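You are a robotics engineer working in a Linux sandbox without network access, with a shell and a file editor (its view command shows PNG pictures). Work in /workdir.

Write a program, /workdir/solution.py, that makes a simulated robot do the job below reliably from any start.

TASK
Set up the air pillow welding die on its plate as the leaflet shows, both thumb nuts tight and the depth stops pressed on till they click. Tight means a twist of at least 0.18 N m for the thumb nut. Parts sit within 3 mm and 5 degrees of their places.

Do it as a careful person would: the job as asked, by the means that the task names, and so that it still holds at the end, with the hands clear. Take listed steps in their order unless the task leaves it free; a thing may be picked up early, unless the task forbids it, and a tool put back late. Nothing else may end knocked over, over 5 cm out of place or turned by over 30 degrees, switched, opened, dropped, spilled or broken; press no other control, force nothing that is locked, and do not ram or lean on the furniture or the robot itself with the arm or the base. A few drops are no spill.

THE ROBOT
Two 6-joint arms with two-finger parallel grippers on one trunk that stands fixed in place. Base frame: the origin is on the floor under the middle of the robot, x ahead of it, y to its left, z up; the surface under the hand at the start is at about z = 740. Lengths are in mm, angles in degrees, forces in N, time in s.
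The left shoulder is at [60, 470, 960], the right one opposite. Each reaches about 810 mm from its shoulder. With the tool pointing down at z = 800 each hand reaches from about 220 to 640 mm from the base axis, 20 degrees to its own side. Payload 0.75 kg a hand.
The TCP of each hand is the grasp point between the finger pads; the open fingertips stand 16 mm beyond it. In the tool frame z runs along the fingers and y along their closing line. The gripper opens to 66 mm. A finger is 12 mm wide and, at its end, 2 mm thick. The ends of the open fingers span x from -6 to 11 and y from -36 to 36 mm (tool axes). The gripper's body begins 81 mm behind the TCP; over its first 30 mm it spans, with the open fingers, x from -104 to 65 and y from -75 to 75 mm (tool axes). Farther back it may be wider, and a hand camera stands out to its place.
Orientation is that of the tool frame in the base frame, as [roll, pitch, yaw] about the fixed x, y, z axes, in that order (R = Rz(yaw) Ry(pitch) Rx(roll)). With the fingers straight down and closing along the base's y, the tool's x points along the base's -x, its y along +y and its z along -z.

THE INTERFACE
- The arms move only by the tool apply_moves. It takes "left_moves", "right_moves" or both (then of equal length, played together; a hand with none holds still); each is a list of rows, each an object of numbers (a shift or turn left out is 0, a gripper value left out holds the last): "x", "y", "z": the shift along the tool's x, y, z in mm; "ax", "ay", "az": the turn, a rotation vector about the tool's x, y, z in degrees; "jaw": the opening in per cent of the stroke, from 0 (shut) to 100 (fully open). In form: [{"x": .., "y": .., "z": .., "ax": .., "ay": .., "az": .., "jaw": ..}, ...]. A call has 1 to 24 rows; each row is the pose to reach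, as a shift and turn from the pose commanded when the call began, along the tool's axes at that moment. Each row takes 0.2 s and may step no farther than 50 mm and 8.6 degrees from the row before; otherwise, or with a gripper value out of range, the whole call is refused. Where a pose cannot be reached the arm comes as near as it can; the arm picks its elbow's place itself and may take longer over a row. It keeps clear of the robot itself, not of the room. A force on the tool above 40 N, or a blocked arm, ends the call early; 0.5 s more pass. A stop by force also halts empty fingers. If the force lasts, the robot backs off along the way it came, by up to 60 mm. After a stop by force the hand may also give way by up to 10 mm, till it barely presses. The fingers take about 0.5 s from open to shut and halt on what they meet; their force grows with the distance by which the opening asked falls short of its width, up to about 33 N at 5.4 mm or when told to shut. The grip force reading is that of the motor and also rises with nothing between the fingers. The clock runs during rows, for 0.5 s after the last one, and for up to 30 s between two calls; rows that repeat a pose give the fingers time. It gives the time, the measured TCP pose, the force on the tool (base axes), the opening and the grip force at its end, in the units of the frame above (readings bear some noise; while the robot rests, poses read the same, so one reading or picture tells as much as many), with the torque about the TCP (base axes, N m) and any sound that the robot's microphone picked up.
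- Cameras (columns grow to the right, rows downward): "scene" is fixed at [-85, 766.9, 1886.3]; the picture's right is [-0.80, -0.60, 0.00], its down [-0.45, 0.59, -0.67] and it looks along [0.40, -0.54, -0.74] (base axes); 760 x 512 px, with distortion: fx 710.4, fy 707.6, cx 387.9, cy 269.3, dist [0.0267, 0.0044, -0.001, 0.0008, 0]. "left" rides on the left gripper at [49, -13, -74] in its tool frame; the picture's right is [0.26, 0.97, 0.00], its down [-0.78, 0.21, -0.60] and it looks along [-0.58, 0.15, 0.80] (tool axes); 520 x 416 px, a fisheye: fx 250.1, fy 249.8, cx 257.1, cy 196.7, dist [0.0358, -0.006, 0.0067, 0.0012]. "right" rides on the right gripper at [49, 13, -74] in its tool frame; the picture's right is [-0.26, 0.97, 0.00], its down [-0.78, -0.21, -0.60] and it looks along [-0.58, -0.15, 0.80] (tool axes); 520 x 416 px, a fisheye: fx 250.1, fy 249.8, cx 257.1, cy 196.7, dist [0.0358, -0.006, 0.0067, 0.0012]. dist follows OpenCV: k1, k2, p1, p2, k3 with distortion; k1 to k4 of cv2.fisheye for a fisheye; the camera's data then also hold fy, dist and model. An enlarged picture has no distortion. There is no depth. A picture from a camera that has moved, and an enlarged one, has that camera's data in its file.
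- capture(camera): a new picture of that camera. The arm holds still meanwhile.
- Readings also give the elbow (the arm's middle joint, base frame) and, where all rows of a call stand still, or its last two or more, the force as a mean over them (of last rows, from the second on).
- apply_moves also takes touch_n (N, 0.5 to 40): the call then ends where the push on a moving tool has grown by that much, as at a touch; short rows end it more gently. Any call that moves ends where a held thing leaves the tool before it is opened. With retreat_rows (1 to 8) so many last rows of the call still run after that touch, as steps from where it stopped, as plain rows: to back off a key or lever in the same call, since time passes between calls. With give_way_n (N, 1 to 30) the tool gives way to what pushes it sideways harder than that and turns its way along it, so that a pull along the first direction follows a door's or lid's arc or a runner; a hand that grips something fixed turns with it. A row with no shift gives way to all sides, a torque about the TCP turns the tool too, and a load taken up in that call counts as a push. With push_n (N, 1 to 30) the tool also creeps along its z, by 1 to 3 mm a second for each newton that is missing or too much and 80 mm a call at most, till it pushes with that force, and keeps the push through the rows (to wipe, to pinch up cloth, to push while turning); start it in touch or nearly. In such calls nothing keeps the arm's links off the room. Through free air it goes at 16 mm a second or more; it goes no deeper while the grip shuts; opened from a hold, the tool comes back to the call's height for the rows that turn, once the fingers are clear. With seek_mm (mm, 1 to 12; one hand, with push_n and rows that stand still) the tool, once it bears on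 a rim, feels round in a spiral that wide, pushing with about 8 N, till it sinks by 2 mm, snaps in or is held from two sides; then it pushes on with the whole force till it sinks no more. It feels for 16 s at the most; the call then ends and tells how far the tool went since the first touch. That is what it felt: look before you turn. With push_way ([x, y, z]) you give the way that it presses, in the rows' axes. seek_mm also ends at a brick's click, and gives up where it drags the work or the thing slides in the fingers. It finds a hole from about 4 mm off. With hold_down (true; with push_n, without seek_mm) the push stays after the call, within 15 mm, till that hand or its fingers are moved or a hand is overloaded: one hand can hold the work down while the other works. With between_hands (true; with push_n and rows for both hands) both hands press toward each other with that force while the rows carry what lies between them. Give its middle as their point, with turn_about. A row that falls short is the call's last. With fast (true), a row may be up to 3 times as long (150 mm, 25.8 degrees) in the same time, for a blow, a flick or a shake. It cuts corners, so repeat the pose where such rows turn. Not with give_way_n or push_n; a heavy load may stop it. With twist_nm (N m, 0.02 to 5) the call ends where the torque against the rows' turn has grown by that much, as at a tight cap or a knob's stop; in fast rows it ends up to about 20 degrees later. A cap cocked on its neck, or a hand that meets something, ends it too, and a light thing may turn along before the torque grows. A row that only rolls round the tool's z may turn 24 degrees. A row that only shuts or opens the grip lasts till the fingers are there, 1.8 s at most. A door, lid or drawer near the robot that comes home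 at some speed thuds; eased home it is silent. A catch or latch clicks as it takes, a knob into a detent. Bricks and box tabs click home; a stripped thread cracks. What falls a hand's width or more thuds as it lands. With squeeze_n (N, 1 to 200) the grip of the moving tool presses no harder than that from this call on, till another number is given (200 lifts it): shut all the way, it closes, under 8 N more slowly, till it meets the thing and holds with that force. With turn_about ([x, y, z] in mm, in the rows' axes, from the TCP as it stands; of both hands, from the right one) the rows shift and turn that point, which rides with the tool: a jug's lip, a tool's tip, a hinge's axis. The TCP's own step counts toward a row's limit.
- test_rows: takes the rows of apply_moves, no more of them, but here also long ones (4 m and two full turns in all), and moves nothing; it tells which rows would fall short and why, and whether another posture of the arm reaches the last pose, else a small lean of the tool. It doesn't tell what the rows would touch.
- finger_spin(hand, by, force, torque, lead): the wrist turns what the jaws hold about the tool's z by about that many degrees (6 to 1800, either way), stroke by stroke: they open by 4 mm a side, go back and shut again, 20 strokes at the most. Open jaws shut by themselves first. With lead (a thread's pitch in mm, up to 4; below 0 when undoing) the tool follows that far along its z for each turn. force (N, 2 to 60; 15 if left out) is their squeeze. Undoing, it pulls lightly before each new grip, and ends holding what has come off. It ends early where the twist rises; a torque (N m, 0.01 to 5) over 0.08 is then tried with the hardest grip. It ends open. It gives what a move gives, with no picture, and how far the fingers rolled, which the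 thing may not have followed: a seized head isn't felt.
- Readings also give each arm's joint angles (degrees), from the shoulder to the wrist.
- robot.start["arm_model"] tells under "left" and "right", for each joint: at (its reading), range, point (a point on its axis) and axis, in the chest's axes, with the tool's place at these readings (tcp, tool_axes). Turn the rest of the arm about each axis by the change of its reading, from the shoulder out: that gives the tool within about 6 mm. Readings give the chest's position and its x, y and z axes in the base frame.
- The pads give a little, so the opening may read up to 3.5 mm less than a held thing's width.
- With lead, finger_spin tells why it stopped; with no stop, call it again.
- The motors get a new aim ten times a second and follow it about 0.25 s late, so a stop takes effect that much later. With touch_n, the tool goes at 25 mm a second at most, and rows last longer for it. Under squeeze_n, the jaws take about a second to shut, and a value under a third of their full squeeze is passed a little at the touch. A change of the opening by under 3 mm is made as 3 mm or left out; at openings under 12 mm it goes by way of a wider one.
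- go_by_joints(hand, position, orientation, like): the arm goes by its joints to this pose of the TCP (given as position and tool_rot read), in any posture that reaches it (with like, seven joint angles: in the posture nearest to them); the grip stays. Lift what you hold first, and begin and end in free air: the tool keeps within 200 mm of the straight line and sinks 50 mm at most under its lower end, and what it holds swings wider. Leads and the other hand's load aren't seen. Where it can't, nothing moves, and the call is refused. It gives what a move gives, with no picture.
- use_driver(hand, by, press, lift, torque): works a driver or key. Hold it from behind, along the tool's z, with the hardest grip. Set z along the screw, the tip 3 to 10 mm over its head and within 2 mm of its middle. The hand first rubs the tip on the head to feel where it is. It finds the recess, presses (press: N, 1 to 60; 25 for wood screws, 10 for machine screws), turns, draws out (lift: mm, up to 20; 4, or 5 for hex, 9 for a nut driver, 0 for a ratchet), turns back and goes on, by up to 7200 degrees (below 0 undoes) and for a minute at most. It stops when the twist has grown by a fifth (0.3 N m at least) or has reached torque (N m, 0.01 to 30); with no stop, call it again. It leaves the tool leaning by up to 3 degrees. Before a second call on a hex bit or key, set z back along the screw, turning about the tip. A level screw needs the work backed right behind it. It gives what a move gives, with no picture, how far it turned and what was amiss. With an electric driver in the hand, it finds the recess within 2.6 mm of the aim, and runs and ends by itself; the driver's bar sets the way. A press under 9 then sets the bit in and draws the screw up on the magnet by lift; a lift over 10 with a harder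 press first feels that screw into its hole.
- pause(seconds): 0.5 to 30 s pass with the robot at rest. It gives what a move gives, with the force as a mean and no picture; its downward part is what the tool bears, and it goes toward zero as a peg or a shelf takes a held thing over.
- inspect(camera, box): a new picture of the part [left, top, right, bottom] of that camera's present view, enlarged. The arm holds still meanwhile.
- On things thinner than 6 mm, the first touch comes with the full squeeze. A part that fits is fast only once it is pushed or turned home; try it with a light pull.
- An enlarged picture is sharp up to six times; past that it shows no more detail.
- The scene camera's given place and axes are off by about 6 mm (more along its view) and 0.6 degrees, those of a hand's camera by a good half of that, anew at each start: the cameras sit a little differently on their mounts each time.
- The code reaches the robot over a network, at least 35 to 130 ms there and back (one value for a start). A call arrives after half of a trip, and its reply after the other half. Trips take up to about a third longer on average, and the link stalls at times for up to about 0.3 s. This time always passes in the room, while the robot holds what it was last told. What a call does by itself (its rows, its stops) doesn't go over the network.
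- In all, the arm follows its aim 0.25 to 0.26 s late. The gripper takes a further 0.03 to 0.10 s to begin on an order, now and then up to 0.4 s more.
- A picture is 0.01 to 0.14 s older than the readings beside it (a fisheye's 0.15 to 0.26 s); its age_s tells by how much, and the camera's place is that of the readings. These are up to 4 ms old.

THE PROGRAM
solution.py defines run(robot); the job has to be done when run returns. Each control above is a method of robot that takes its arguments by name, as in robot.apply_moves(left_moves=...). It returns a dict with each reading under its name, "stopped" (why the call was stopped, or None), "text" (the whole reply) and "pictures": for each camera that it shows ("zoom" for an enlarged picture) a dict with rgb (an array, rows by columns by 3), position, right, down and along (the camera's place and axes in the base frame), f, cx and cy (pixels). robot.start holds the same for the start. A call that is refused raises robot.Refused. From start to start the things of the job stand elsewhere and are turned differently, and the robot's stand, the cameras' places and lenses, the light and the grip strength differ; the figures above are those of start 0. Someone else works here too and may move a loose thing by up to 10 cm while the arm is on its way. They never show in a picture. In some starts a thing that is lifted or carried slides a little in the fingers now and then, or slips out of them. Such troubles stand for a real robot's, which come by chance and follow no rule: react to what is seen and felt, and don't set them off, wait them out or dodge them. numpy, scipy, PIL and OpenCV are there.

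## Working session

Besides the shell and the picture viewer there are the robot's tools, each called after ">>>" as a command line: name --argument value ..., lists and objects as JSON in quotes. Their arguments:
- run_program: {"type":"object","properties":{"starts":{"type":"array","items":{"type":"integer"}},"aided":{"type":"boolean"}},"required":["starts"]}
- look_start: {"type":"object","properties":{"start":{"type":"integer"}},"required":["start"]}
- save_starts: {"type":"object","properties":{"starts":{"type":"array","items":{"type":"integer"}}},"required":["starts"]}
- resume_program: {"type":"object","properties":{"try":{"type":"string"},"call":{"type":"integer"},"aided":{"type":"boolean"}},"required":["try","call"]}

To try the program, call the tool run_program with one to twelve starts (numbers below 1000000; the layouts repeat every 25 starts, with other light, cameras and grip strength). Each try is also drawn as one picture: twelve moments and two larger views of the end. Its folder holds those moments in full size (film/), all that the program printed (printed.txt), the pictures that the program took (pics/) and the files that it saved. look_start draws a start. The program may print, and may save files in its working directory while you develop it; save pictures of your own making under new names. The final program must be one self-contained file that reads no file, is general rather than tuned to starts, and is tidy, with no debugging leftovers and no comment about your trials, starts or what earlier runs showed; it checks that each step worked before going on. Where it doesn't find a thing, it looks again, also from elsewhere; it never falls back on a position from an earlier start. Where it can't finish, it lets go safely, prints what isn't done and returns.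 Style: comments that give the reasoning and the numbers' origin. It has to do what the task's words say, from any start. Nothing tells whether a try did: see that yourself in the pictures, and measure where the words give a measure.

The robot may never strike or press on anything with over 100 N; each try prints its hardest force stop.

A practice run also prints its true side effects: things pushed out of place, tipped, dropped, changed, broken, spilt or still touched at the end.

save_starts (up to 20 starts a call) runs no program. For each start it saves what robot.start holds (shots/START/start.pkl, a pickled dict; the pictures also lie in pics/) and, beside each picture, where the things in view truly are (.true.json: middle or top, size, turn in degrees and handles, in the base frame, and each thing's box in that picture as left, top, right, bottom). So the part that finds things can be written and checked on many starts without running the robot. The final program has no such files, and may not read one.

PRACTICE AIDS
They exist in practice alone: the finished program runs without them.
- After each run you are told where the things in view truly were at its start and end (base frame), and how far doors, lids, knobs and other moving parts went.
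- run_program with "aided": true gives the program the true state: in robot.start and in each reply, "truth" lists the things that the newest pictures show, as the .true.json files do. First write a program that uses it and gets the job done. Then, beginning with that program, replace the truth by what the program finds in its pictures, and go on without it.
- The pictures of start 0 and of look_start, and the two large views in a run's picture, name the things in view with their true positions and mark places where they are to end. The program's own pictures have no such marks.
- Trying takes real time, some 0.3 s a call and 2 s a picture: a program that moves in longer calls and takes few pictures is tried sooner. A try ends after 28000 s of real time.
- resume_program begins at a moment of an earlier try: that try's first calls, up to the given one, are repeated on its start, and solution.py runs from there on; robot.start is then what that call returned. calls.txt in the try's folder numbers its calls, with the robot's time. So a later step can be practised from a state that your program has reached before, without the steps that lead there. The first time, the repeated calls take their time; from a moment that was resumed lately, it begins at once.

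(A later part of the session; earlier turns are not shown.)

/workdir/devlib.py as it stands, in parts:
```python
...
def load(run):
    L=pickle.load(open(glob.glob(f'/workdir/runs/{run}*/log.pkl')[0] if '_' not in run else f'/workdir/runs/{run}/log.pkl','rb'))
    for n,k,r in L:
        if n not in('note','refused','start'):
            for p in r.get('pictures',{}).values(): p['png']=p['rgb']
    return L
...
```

```bash
cd /workdir; cat src/job4.py
```

```text
# ---------------------------------------------------------------- handling
WORK = pose(p=(360, 0, TABLE))  # the plate's place while it is built on: both hands can stand upright over it here
MASS = {'corner': 0.13, 'long': 0.5, 'short': 0.23, 'ring': 0.07, 'button': 0.04, 'bar': 0.08, 'nut': 0.01, 'stop': 0.01}
TRIALS, RNG = 0, np.random.default_rng(0)  # dev
NUT_START, PITCH = 7, 1.25  # a nut drops 4 mm onto its M8 stud and has the other 7 mm to be screwed
# How far a part may be from where it is expected in the fingers (mm, degrees): when they have just shut on it,
# and after a carry, in which it may have slid down.
TAKEN, CARRIED = [1.5, 0.6, 0.6, 0.8, 0.8, 3.0], [0.5, 0.4, 3.0, 1.2, 2.0, 1.5]


class Load:
    """A part in the fingers, with its pose in the tip frame."""
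    def __init__(self, arm, kind, hold, T):
        self.arm, self.kind, self.hold, self.mass = arm, kind, hold, MASS[kind]
        self.T = self.taken = T
        corners = np.array([CLOUDS[kind].min(0), CLOUDS[kind].max(0)]) * [0.65, 0, 0]
        self.ends = corners if kind in ('long', 'short', 'bar') else np.zeros((1, 3))

    def shape(self):
        return [(SHAPES[self.kind], self.arm.tip @ self.T)]

    def tip_for(self, T):
        return T @ inv(self.T)

    def points(self):
        return move(self.T, CLOUDS[self.kind][::8])


class Handler(Bench):
    def spot(self, arm, part, T):
        """Measures a loose part from the hand above it; None if it is not there."""
        view = arm.look()
        fit = fit_pose([view], alone(part.kind), T, ON_TABLE, self.shapes(T[:3, 3], part), (16, 8, 4, 2))
        note('spot', kind=part.kind, T0=T, T=fit.T, share=fit.share, count=fit.count)  # dev
        return fit.T if fit.share > 0.5 and fit.count > 20 else None

    def take(self, part, carry):
        arm, hold = self.arms[carry.hand], carry.hold
        self.travel(arm, lifted(carry.start @ hold.T, HOVER))
        arm.jaws(max(hold.width + 14, 40))
        T = self.spot(arm, part, carry.start)
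        if T is None:
            raise Trouble(f'a {part.kind} is not where it was')
        part.T, tip = T, T @ hold.T
        arm.jaws(hold.width + 14)
        arm.go(lifted(tip, 24))
        arm.step(lifted(tip, 18))
        arm.settle(lifted(tip, 18), 2.0, 3.0)
        arm.step(tip)
        arm.settle(tip, 1.2, 1.2, tries=4)
        note('grasp', miss=arm.miss(tip), T=T, tip=arm.tip)  # dev
        held = inv(arm.tip) @ T
        held[1, 3] = inv(hold.T)[1, 3]  # the jaws centre the part between them
        arm.jaws(0)
        note('shut', width=arm.width, held=held, tip=arm.tip)  # dev
        if abs(arm.width - hold.width + 0.8) > 3:
            raise Trouble(f'the fingers have missed a {part.kind}')
        self.loose.remove(part)
        load = arm.load = Load(arm, part.kind, hold, held)
        self.see_load(load, self.close_look(load), TAKEN)
        load.taken = load.T
        arm.go(lifted(tip, HOVER))
        return load

    def close_look(self, load):
        arm = load.arm
        return [arm.look(), arm.look(move(arm.tip @ load.T, np.array([0, 0, 8])), 60)]

    def see_load(self, load, views, sigma=CARRIED):
        """Measures how the part lies in the fingers."""
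        tip = views[0].tip
        if load.kind in ('long', 'short'):  # seen end on, a rule shows neither its height nor its lean
            sigma = np.minimum(sigma, [9, 9, 0.3, 0.3, 9, 9])
        fit = fit_pose(views, alone(load.kind), tip @ load.taken, sigma, self.shapes(tip[:3, 3]), (10, 5, 3, 2), tip @ load.T)
        note('load', kind=load.kind, d=twist(inv(tip @ load.taken) @ fit.T), share=fit.share, count=fit.count, cov=fit.cov, width=load.arm.width)  # dev
        if fit.share > 0.4 and fit.count > 20:
            load.T = inv(tip) @ fit.T
            return True
        return False

    def lower(self, load, seat, stages, turn=np.eye(4)):
        """Takes a part through the stages; returns how far it stays above the end of the last one that it came to."""
        arm, ends = load.arm, move(load.T, load.ends)
        for first, *steps in stages:
            tip = load.tip_for(seat @ first.T @ turn)
            if arm.miss(tip)[1] > 5:
                arm.glide([(tip, np.zeros(3))])
            arm.settle(tip, 1.2, 2, ends, tries=8)
            note('lined', d=twist(inv(tip @ load.T) @ arm.tip @ load.T))  # dev
            stops = [(load.tip_for(seat @ step.T @ turn), seat[:3, :3] @ step.force) for step in steps]
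            arm.glide(stops)
            high = arm.miss(stops[-1][0], ends)[1]
            note('lower', p=twist(inv(seat) @ arm.tip @ load.T @ inv(turn)), high=high, force=self.rig.reading[arm.hand + '_wrist_force'])  # dev
            if high > 5:
                break
        return high

    def release(self, load):
        arm = load.arm
        arm.load = None
        arm.go(arm.tip)  # takes the strain off the joints, or the hand would spring aside as it opens
        arm.jaws(max(arm.width + 7, 13))
        tip = arm.tip
        arm.step(lifted(tip, 14))
        arm.go(lifted(tip, HOVER))

    def set_down(self, load, T):
        arm = load.arm
        self.travel(arm, lifted(load.tip_for(T), HOVER), load.points())
        arm.glide([(lifted(load.tip_for(T), 10), np.zeros(3))], 15)
        arm.glide([(load.tip_for(T), np.array([0, 0, -2]))])
        part = Part(load.kind, arm.tip @ load.T)
        part.T[2, 3] = TABLE
        self.release(load)
        self.loose.append(part)
        return part

    def put_on(self, load, place, end):
        arm, turn = load.arm, inv(self.cal.plate() @ place.T) @ end
        stages = way_in(place.kind, arm.hand, self.cal.plate() @ place.T)
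        start = lambda: load.tip_for(self.cal.plate() @ place.T @ stages[0][0].T @ turn)
        self.travel(arm, lifted(load.tip_for(end), HOVER), load.points())
        arm.rest()
        self.see_plate([arm.look()], load.shape())
        for attempt in range(TRIALS + 4):
            arm.go(lifted(start(), 2))
            arm.rest()
            views = self.close_look(load)
            self.see_plate(views, load.shape())
            self.see_load(load, views)
            off = RNG.uniform(-1, 1, 6) * [1, 1, 1, 0, 0, 0.3] * (attempt < TRIALS)  # dev
            high = self.lower(load, self.cal.plate() @ place.T @ untwist(off), stages, turn)
            note('trial', kind=place.kind, hand=arm.hand, off=off, high=high + off[2], p=twist(inv(self.cal.plate() @ place.T) @ arm.tip @ load.T @ inv(turn)))  # dev
            if attempt >= TRIALS and high < (2.5 if place.kind in ('nut', 'stop') else 5):
                return turn
            self.cal.loosen_plate(1, 0.3)
            arm.glide([(arm.tip, np.zeros(3)), (lifted(arm.tip, (start() @ load.T - arm.tip @ load.T)[2, 3] + 3), np.zeros(3))], 8)
        raise Trouble(f'a {place.kind} does not go in')

    def screw_down(self, arm, place):
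        """Runs a nut down its stud, stroke by stroke of the wrist, and returns once it resists."""
        back, height = 160 * SIDE[arm.hand], NUT_START
        for _ in range(12):
            aim, before = arm.aim, arm.q[5]
            stopped = arm.roll(-back, twist_nm=0.15)['stopped']
            height = max(height - PITCH * abs(arm.q[5] - before) / 360, 0)
            note('stroke', stopped=stopped, q=arm.q[5], height=height, m=self.rig.reading[arm.hand + '_moment'][2], w=arm.width)  # dev
            if stopped:
                arm.send(np.r_[aim[:5], arm.q[5]])  # a stop drops the aim that bears the arm's weight
                return arm.jaws(38)
            arm.jaws(38)
            arm.roll(back)
            self.grip_nut(arm, place, height, 1)

    def grip_nut(self, arm, place, height, aside):
        """Shuts the fingers on a nut at that height, with the wrist's axis `aside` mm from the stud."""
        q = self.cal.joints(arm.hand, lifted(self.cal.plate() @ place.T, height + 4.5) @ pose(tool(0, 0), (-TIP[0, 3], 0, 0)))
        arm.settle(self.cal.tip(arm.hand, np.r_[q[:5], arm.q[5]]) @ pose(p=(-aside, 0, 0)), 1.8, 2, tries=5)
        arm.jaws(0)

    def tighten(self, arm, place):
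        """The most twist that a nut takes, less the wrist's own friction, before the fingers slip on it."""
        twists = lambda steps: [arm.roll(arm.aim[5] - 5 * SIDE[arm.hand])[arm.hand + '_moment'][2] for _ in range(steps)]
        arm.roll(60 * SIDE[arm.hand])
        friction = np.mean(twists(4)[1:])
        self.grip_nut(arm, place, 0, TIP[0, 3])
        felt = twists(7)
        note('tighten', friction=friction, felt=felt, w=arm.width)  # dev
        arm.roll(arm.q[5])
        arm.jaws(38)
        return max(felt) - friction

    def press(self, arm, most):
        """Presses down harder and harder, up to `most` N; True once something has snapped in."""
        for force in range(4, most + 1, 4):
            if 'snap' in self.rig.sounds or 'click' in self.rig.sounds:
                break
            stopped = arm.glide([(arm.tip, np.array([0, 0, -force]))])['stopped']
            note('press', force=force, z=arm.tip[2, 3], f=self.rig.reading[arm.hand + '_wrist_force'], heard=self.rig.sounds)  # dev
            if stopped:
                break
        return 'snap' in self.rig.sounds or 'click' in self.rig.sounds

    def seat(self, load, place, end):
        arm, self.rig.sounds = load.arm, ''
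        turn = self.put_on(load, place, end)
        if place.kind == 'nut':
            arm.load = None
            self.screw_down(arm, place)
            note('net', t=self.tighten(arm, place))  # dev
            arm.go(lifted(arm.tip, HOVER))
        else:
            if place.kind == 'stop':
                note('pressed', ok=self.press(arm, 40))  # dev
            self.release(load)
        arm.jaws(50)
        self.check_seat(arm, place, turn)

    def check_seat(self, arm, place, turn):
        views = [arm.look()]
        views.append(arm.look(move(self.cal.plate() @ place.T, np.array([0, 0, 12])), 70))
        place.seat = place.T @ turn
        self.see_plate(views)
        place.seat = None
        plate = self.cal.plate()
        fit = fit_pose(views, alone(place.kind), plate @ place.T @ turn, [2, 2, 2, 2, 2, 3], self.shapes(plate[:3, 3]), (8, 4, 2, 2))
        error = twist(inv(plate @ place.T @ turn) @ fit.T)
        note('seat', kind=place.kind, error=error, share=fit.share, count=fit.count)  # dev
        place.seat = place.T @ turn

    def spots(self, kind, relief):
        """Poses on the bare mat with room for a part and the fingers, off the plate's way."""
        taken = (relief.top[24] > TABLE + 1) | ~self.free | self.lane(20)
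        room = cv2.distanceTransform((~taken).astype(np.uint8), cv2.DIST_L2, 3) * CELL
        half = CLOUDS[kind][:, 0].max()
        spine = np.linspace([-half, 0, 0], [half, 0, 0], 9)
        grid = [pose(rz(yaw), (x, y, TABLE)) for x in range(280, 680, 20) for y in range(-480, 481, 20)
                for yaw in range(0, LIKE_AFTER.get(kind, 1), 45)]
        return np.array([T for T in grid if room[Relief.cells(move(T, spine))].min() > 20]).reshape(-1, 4, 4)

    def lane(self, margin):
        """The cells that the plate has still to be drawn over."""
        mask = np.zeros(Relief.SIZE, np.uint8)
        if np.linalg.norm(self.cal.plate()[:3, 3] - WORK[:3, 3]) > 25:
            corners = np.array([[i * (100 + margin), j * (172 + margin), 0] for i in (-1, 1) for j in (-1, 1)])
            cells = np.array(Relief.cells(np.vstack([move(T, corners) for T in (self.cal.plate(), WORK)])))
            cv2.fillConvexPoly(mask, cv2.convexHull(cells[::-1].T.astype(np.int32)), 1)
        return mask > 0

    def plan(self, part, place):
        """The cheapest way to a place, or with no place just aside: its cost, its first carry, and if that ends on the mat."""
        relief = self.relief(part)
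        planner = Planner(self.cal, relief, part.kind)
        grips = [(hand, hold) for hand in SIDE for hold in HOLDS[part.kind]]
        takes = planner.ways(grips, part.T)
        # The wrist can only spin a nut that it holds upright.
        puts = place and planner.ways([g for g in grips if part.kind != 'nut' or g[1].tilt == 0], self.cal.plate() @ place.T, True)
        carry = best_carry(takes, puts or {})
        best = carry.cost, carry, False
        if carry.cost > 3.5 and takes and puts != {}:
            spots = self.spots(part.kind, relief)
            detour = 2 + np.linalg.norm(spots[:, :3, 3] - part.T[:3, 3], axis=1) / 1000
            bounds = detour + planner.least(takes, spots) + (planner.least(puts, spots) if place else 0)
            for i in np.argsort(bounds)[:40]:
                if bounds[i] >= best[0]:
                    break
                first = best_carry(takes, planner.ways(takes, spots[i]))
                cost = detour[i] + first.cost + (best_carry(planner.ways(puts, spots[i]), puts).cost if place else 0)
                if cost < best[0]:
                    best = cost, first, True
        return best

    def clear_lane(self):
        lane = self.lane(10)
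        for part in [p for p in self.loose if lane[Relief.cells(move(p.T, CLOUDS[p.kind]))].any()]:
            cost, carry, _ = self.plan(part, None)
            if cost == np.inf:
                raise Trouble(f'a {part.kind} is in the way of the plate')
            self.set_down(self.take(part, carry), carry.end)

    def slide_plate(self, contacts, target):
        """Slides the plate with both hands, whose goals run 9 mm ahead of the one that lags.

        The arms give way by some 30 mm before the plate moves; small steps keep their height meanwhile.
        """
        start = self.cal.plate()
        way = twist(inv(start) @ target)
        length, done = np.linalg.norm(way[:3]), 0.0
        for _ in range(int(length / 4) + 15):
            for hand, arm in self.arms.items():
                arm.step(start @ untwist(way * min(done + 9, length + 4) / length) @ contacts[hand])
            poses = [inv(start) @ arm.tip @ inv(contacts[hand]) for hand, arm in self.arms.items()]
            done = min(move(T, contacts[hand][:3, 3]) @ way[:3] - contacts[hand][:3, 3] @ way[:3] for T, hand in zip(poses, SIDE)) / length
            note('drag', done=done, l=(inv(start) @ self.arms['left'].tip)[:3, 3], r=(inv(start) @ self.arms['right'].tip)[:3, 3], w=[a.width for a in self.arms.values()], f=[self.rig.reading[h + '_wrist_force'][0] for h in SIDE])  # dev
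            if done > length - 3:
                break
        for arm in self.arms.values():
            arm.go(arm.tip)
        self.cal.x[30:] = twist(start @ untwist(way * done / length))[[0, 1, 5]]
        self.cal.loosen_plate(10, 4)

    def reach_plate(self, contacts, opening):
        plate = self.cal.plate()
        for hand, arm in self.arms.items():
            self.follow(arm, lifted(plate @ contacts[hand], HOVER))
            arm.jaws(50)
            self.see_plate([arm.look()])
            arm.jaws(opening)
            tip = self.cal.plate() @ contacts[hand]
            arm.go(lifted(tip, 14))
            arm.settle(lifted(tip, 10), 1.2, 2)
            arm.step(tip)
            arm.settle(tip, 2, 1, tries=3)

    def leave_plate(self):
        for hand, arm in self.arms.items():
            arm.go(lifted(arm.tip, HOVER))
            arm.jaws(66)
            self.see_plate([arm.look()])

    def draw_plate(self):
        """Pinches the plate's near rim and draws the plate to where the hands can work on it."""
        contacts = {hand: stand(hand, -92, 115, 12, 90) for hand in SIDE}
        self.reach_plate(contacts, 28)
        for arm in self.arms.values():
            arm.jaws(0)
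        self.slide_plate(contacts, WORK)
        for arm in self.arms.values():
            arm.jaws(28)
        self.leave_plate()
        for hand, arm in self.arms.items():
            for look in ((380, 130, 860, -60), (330, 100, 860, -150), (280, 60, 880, 0)):
                self.travel(arm, stand(hand, *look))
                self.see_plate([arm.look()])

    def push_plate_back(self):
        """Pushes the plate back to where it stood, with the shut fingertips against its near side."""
        contacts = {hand: stand(hand, -101, 115, 8, 0, 25) for hand in SIDE}
        self.reach_plate({hand: pose(p=(-5, 0, 0)) @ T for hand, T in contacts.items()}, 0)
        self.slide_plate(contacts, self.home)
        for arm in self.arms.values():
            arm.step(pose(p=(-8, 0, 0)) @ arm.tip)
        self.leave_plate()

    def fill(self, place):
        parts = [p for p in self.loose if p.kind == place.kind]
        if not parts:
            raise Trouble(f'a {place.kind} is not to be found')
        (cost, carry, relay), part = min(((self.plan(p, place), p) for p in parts), key=lambda c: c[0][0])
        if cost == np.inf:
            raise Trouble(f'no {place.kind} can be brought to its place')
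        note('plan', kind=place.kind, cost=cost, hand=carry.hand, tilt=carry.hold.tilt, relay=relay)  # dev
        load = self.take(part, carry)
        if relay:
            self.set_down(load, carry.end)
        else:
            self.seat(load, place, carry.end)
```

```bash
cd /workdir; cat devlib.py; cat res.py; cat ln.py; cat t11.py; ls runs
```

```text
import sys,json,glob,time
for _f in ['kin','vis','core']+sorted(f.split('/')[-1][:-3] for f in glob.glob('/workdir/src/job*.py'))+['dev']: exec(compile(open(f'/workdir/src/{_f}.py').read(),_f,'exec'))
np.set_printoptions(suppress=True,linewidth=200,precision=2)
def loadpic(p):
    c=json.load(open(p[:-4]+'.json')); c['rgb']=cv2.imread(p)[:,:,::-1]; return c
def draw(view,P,sc=1,col=(0,0,255),im=None):
    if im is None: im=cv2.resize(np.clip(view.rgb[:,:,::-1],0,255).astype(np.uint8),None,fx=sc,fy=sc,interpolation=cv2.INTER_CUBIC)
    for u in (view.project(P)+.5)*sc-.5: cv2.circle(im,(int(round(u[0]*8)),int(round(u[1]*8))),6,col,-1,cv2.LINE_AA,3)
    return im
def grid(ims,n,out='/workdir/pics/a.png'):
    h=max(i.shape[0] for i in ims); w=max(i.shape[1] for i in ims)
    ims=[np.pad(i,((0,h-i.shape[0]),(0,w-i.shape[1]),(0,0))) for i in ims]
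    while len(ims)%n: ims.append(np.zeros_like(ims[0]))
    cv2.imwrite(out,np.vstack([np.hstack(ims[i:i+n]) for i in range(0,len(ims),n)]))
def pics(L,tag=None,hand=None):
    out=[];t=None
    for i,(n,k,r,c) in enumerate(L):
        if n=='mark': t=k; continue
        if 'left_position' in r: last=r
        if n in('capture','inspect') and (tag is None or t==tag) and (hand is None or k['camera']==hand):
            out.append((k['camera'],list(r['pictures'].values())[0],last,i))
    return out
def fingers_at(T,width):
    return [(FINGERS[s],T@pose(p=(3.6,s*width/2,16))) for s in (-1,1)]
def show(fit,k=0,sc=2):
    view,Q,uv,n=fit.seen[k]
    im=cv2.resize(np.clip(view.rgb[:,:,::-1],0,255).astype(np.uint8),None,fx=sc,fy=sc,interpolation=cv2.INTER_CUBIC)
    at=view.project(move(fit.T,Q)); r=((at-uv)*n).sum(1)
    for a,u,e in zip(at,uv,r):
        cv2.circle(im,tuple(np.round(((a+.5)*sc-.5)*8).astype(int)),8,(0,255,255) if abs(e)<0.7 else (0,0,255),-1,cv2.LINE_AA,3)
    return im
def load(run):
    L=pickle.load(open(glob.glob(f'/workdir/runs/{run}*/log.pkl')[0] if '_' not in run else f'/workdir/runs/{run}/log.pkl','rb'))
    for n,k,r in L:
        if n not in('note','refused','start'):
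            for p in r.get('pictures',{}).values(): p['png']=p['rgb']
    return L
def pic(r):
    p=dict(list(r['pictures'].values())[0]); p['rgb']=cv2.imdecode(p['png'],1); return p
def notes(L,tag): return [r for n,k,r in L if n=='note' and k==tag]
def replay_views(L,x=None):
    """all hand views with final calibration"""
    class R: start=L[0][2]
    rig=Rig(R); V=[]; rig.cal.x=x; mats={}
    for i,(n,k,r) in enumerate(L):
        if n in('note','refused'): continue
        if 'left_position' in r: rig.reading=r
        if n in('capture','inspect') and k['camera'] in SIDE:
            h=k['camera']; p=pic(r)
            if n=='capture':
                m=table_colour(p['rgb']); mats[h]=mats[h] if m is None else m
            v=View(p,mat=mats[h]); v.hand=h; v.width=rig.arms[h].width; v.q=rig.arms[h].joints_at(v.given@inv(rig.cal.mount[h])); v.i=i; v.n=r['n']; v.truth=r.get('truth')
            V.append(rig.place(v))
    return rig,V
def views_of(L,job):
    """all hand views of a log, under the calibration of a (thawed) job"""
    rig=job.rig; V=[]; mats={h:a.mat for h,a in rig.arms.items()}; last=None
    for i,(n,k,r) in enumerate(L):
        if n=='note': last=(k,r)
        if n in('note','refused'): continue
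        if 'left_position' in r: rig.reading=r
        if n in('capture','inspect') and k['camera'] in SIDE:
            h=k['camera']; p=pic(r)
            if n=='capture':
                m=table_colour(p['rgb']); mats[h]=mats[h] if m is None else m
            v=View(p,mat=mats[h]); v.hand=h; v.width=rig.arms[h].width; v.q=rig.arms[h].joints_at(v.given@inv(rig.cal.mount[h])); v.n=r['n']; v.truth=r.get('truth'); v.note=last
            V.append(rig.place(v))
    return V
def state(run,name): return thaw([k for k in notes(load(run),'ck') if k['name']==name][-1]['state'])
"""usage: res.py run ckname [exp.py]  -> builds solution.py with embedded state; prints the call to resume at"""
import sys,pickle,glob,base64,os
run,name=sys.argv[1:3]; d=glob.glob(f'/workdir/runs/{run}*')[0]
L=pickle.load(open(d+'/log.pkl','rb')); ck=[r for n,k,r in L if n=='note' and k=='ck' and r['name']==name][-1]
src=open(sys.argv[3] if len(sys.argv)>3 else '/workdir/exp.py').read()
open('/workdir/_r.py','w').write(f"\nimport base64\nRESUME_CALL={ck['call']}; STATE=base64.b64decode({base64.b64encode(ck['state'])!r})\n"+src)
os.system('sh /workdir/mk.sh _r.py'); print(os.path.basename(d),ck['call'],len(ck['state']))
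exec(open('devlib.py').read())
import sys
L=load(sys.argv[1]); tags=sys.argv[2].split(',') if len(sys.argv)>2 and sys.argv[2]!='-' else None
lo,hi=(int(sys.argv[3]),int(sys.argv[4])) if len(sys.argv)>4 else (0,1e9)
def fmt(v):
    if isinstance(v,np.ndarray) and v.shape==(4,4): return str(twist(v).round(1)).replace('  ',' ').replace('  ',' ')
    if isinstance(v,np.ndarray) and v.shape==(6,6): return str(np.sqrt(np.diag(v)).round(2))
    if isinstance(v,np.ndarray) and v.shape==(33,): return str(v[30:].round(1))
    if isinstance(v,bytes): return ''
    if isinstance(v,(float,np.floating)): return '%.2f'%v
    if isinstance(v,(tuple,list)): return '('+' '.join(fmt(x) for x in v)+')'
    if isinstance(v,np.ndarray): return str(v.round(1)).replace('  ',' ').replace('  ',' ')
    return str(v)
for n,k,r in L:
    if n=='note' and lo<=r['call']<=hi and (k in tags if tags else k!='blob'): print(r['call'],k,' '.join(f'{a}={fmt(b)}' for a,b in r.items() if a!='call'))
    if n=='refused': print('REFUSED',r[:200])
    if n not in('note','refused','start') and r.get('stopped') and lo<=r['n']<=hi: print(r['n'],n,'STOPPED',r['stopped'])
exec(open('devlib.py').read())
K={'corner rule':'corner','long rule':'long','short rule':'short','clamp bar':'bar','valve ring':'ring','quilting button':'button','thumb nut':'nut','depth stop':'stop'}
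b0=state('019_start1','p5')
for s in map(int,sys.argv[1:]) if len(sys.argv)>1 else range(20):
    class R: start=pickle.load(open(f'shots/{s}/start.pkl','rb'))
    b=Handler(R); b.cal.x[30:]=360,0,0; th={}
    for f in glob.glob(f'shots/{s}/pics/*.true.json'):
        for x in json.load(open(f))['things']:
            if x['name'] in K: th[tuple(x['centre'])]=Part(K[x['name']],pose(rz(x['yaw']+90*(x['name']=='clamp bar')),x['centre'][:2]+[740]))
    b.loose=list(th.values()); b.clutter=b0.clutter; G=Relief.grid(); b.free=(b.clutter<741)&(G[...,0]>270)&(G[...,0]<760)&(abs(G[...,1])<500)
    line=''; t=time.time()
    for pl in b.places:
        for rep in range(3):
            parts=[p for p in b.loose if p.kind==pl.kind]
            if not parts: break
            (cost,c,relay),part=min(((b.plan(p,pl),p) for p in parts),key=lambda c:c[0][0])
            if cost==np.inf: line+=' !!%s%s'%(pl.kind,twist(part.T)[[0,1,5]].round()); b.loose.remove(part); break
            line+=' %s:%s%d/%.1f'%(pl.kind[:2],c.hand[0],c.hold.tilt,cost)
            if relay: part.T=c.end; line+='>(%d,%d)'%tuple(c.end[:2,3])
            else: b.loose.remove(part); break
        pl.seat=pl.T
    print(s,line,'%.0fs'%(time.time()-t),flush=True)
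002_start17
003_start1
003_start10
003_start11
003_start15
004_start0
005_start14
006_start11
007_start11
008_start0
008_start16
008_start3
009_start1
009_start2
010_start1
011_start1
012_start1
013_start1
014_start1
015_start1
016_start1
017_start1
018_start1
019_start1
020_start1
021_start1
022_start1
023_start1
024_start1
025_start1
026_start1
027_start1
028_start1
029_start0
029_start3
029_start5
030_start3
```

View /workdir/start0/pics/000_scene.png

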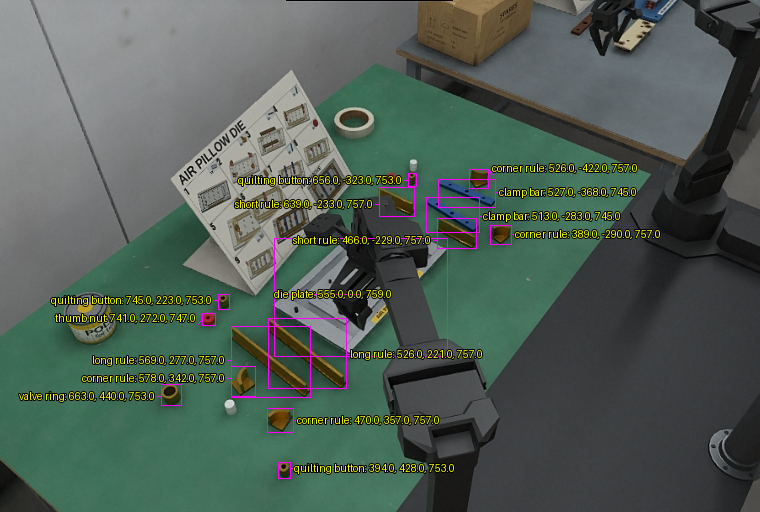

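```bash
cd /workdir; python - <<'E'
import json,glob
for s in range(20):
    seen=set()
    for f in glob.glob(f'shots/{s}/pics/*.true.json'):
        for x in json.load(open(f))['things']:
            if x['name']=='die plate': seen.add((tuple(x['centre']),x['yaw']))
    print(s,seen,end='; ')
E
echo; python ln.py 029_start3 tighten,net,press,pressed | cut -c1-200 | tail -24; python ln.py 029_start5 seat | cut -c1-150; python -c "import scipy,cv2,numpy;print(scipy.__version__,cv2.__version__,numpy.__version__)"
```

```text
0 {((555.0, 0.0, 759.0), -90.0)}; 1 {((555.0, 0.0, 759.0), -90.0)}; 2 {((555.0, 0.0, 759.0), -90.0)}; 3 {((555.0, 0.0, 759.0), -90.0)}; 4 {((555.0, 0.0, 759.0), -90.0)}; 5 {((555.0, 0.0, 759.0), -90.0)}; 6 {((555.0, 0.0, 759.0), -90.0)}; 7 {((555.0, 0.0, 759.0), -90.0)}; 8 {((555.0, 0.0, 759.0), -90.0)}; 9 {((555.0, 0.0, 759.0), -90.0)}; 10 {((555.0, 0.0, 759.0), -90.0)}; 11 {((555.0, 0.0, 759.0), -90.0)}; 12 {((555.0, 0.0, 759.0), -90.0)}; 13 {((555.0, 0.0, 759.0), -90.0)}; 14 {((555.0, 0.0, 759.0), -90.0)}; 15 {((555.0, 0.0, 759.0), -90.0)}; 16 {((555.0, 0.0, 759.0), -90.0)}; 17 {((555.0, 0.0, 759.0), -90.0)}; 18 {((555.0, 0.0, 759.0), -90.0)}; 19 {((555.0, 0.0, 759.0), -90.0)}; 
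1566 apply_moves STOPPED stopped in row 14 (left hand): the torque grew by the amount asked; the commanded pose is now the measured one
1583 tighten friction=0.06 felt=(0.37 0.40 0.49 0.57 0.57 0.48 0.47) w=24.50
1585 net t=0.51
1693 apply_moves STOPPED stopped in row 12 (right hand): the torque grew by the amount asked; the commanded pose is now the measured one
1710 tighten friction=0.10 felt=(0.61 0.52 0.45 0.38 0.32 0.54 0.59) w=24.20
1712 net t=0.51
1758 press force=4 z=769.23 f=(2.90 -2.20 3.40) heard=
1759 press force=8 z=766.62 f=(4.70 -7.30 7.90) heard=
1760 press force=12 z=766.42 f=(4.10 -5.80 15.30) heard=
1761 press force=16 z=766.33 f=(-0.90 0.60 17.40) heard=
1762 press force=20 z=766.34 f=(-1.10 1.40 20.80) heard=
1763 press force=24 z=766.25 f=(0.70 -2.40 22.40) heard=
1764 press force=28 z=766.16 f=(2.30 -4.40 25.50) heard=
1764 pressed ok=False
1810 press force=4 z=769.88 f=(1.50 1.70 4.10) heard=
1811 press force=8 z=767.98 f=(0.60 0.50 7.90) heard=
1812 press force=12 z=767.83 f=(0.70 0.30 13.70) heard=
1813 press force=16 z=767.69 f=(3.60 1.90 18.50) heard=
1814 press force=20 z=767.66 f=(4.70 2.20 20.80) heard=
1815 press force=24 z=767.62 f=(3.40 0.50 24.30) heard=
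1816 press force=28 z=766.40 f=(2.60 0.90 24.30) heard=snap
1816 pressed ok=True
REFUSED it found no way there; nothing moved
337 seat kind=corner error=[ 0.5 -0.7 1.4 -2.5 -2.8 1.6] share=0.54 count=133
392 seat kind=corner error=[ 0.3 1.1 1.8 -0.6 -1.6 0.3] share=0.62 count=125
433 seat kind=corner error=[0.6 0.3 2.4 1.4 0.2 0.3] share=0.68 count=152
471 seat kind=corner error=[ 0.5 0.2 2.5 2.9 0.4 -0.3] share=0.77 count=155
REFUSED it found no way there; nothing moved
1.16.1 4.12.0 2.3.5
```

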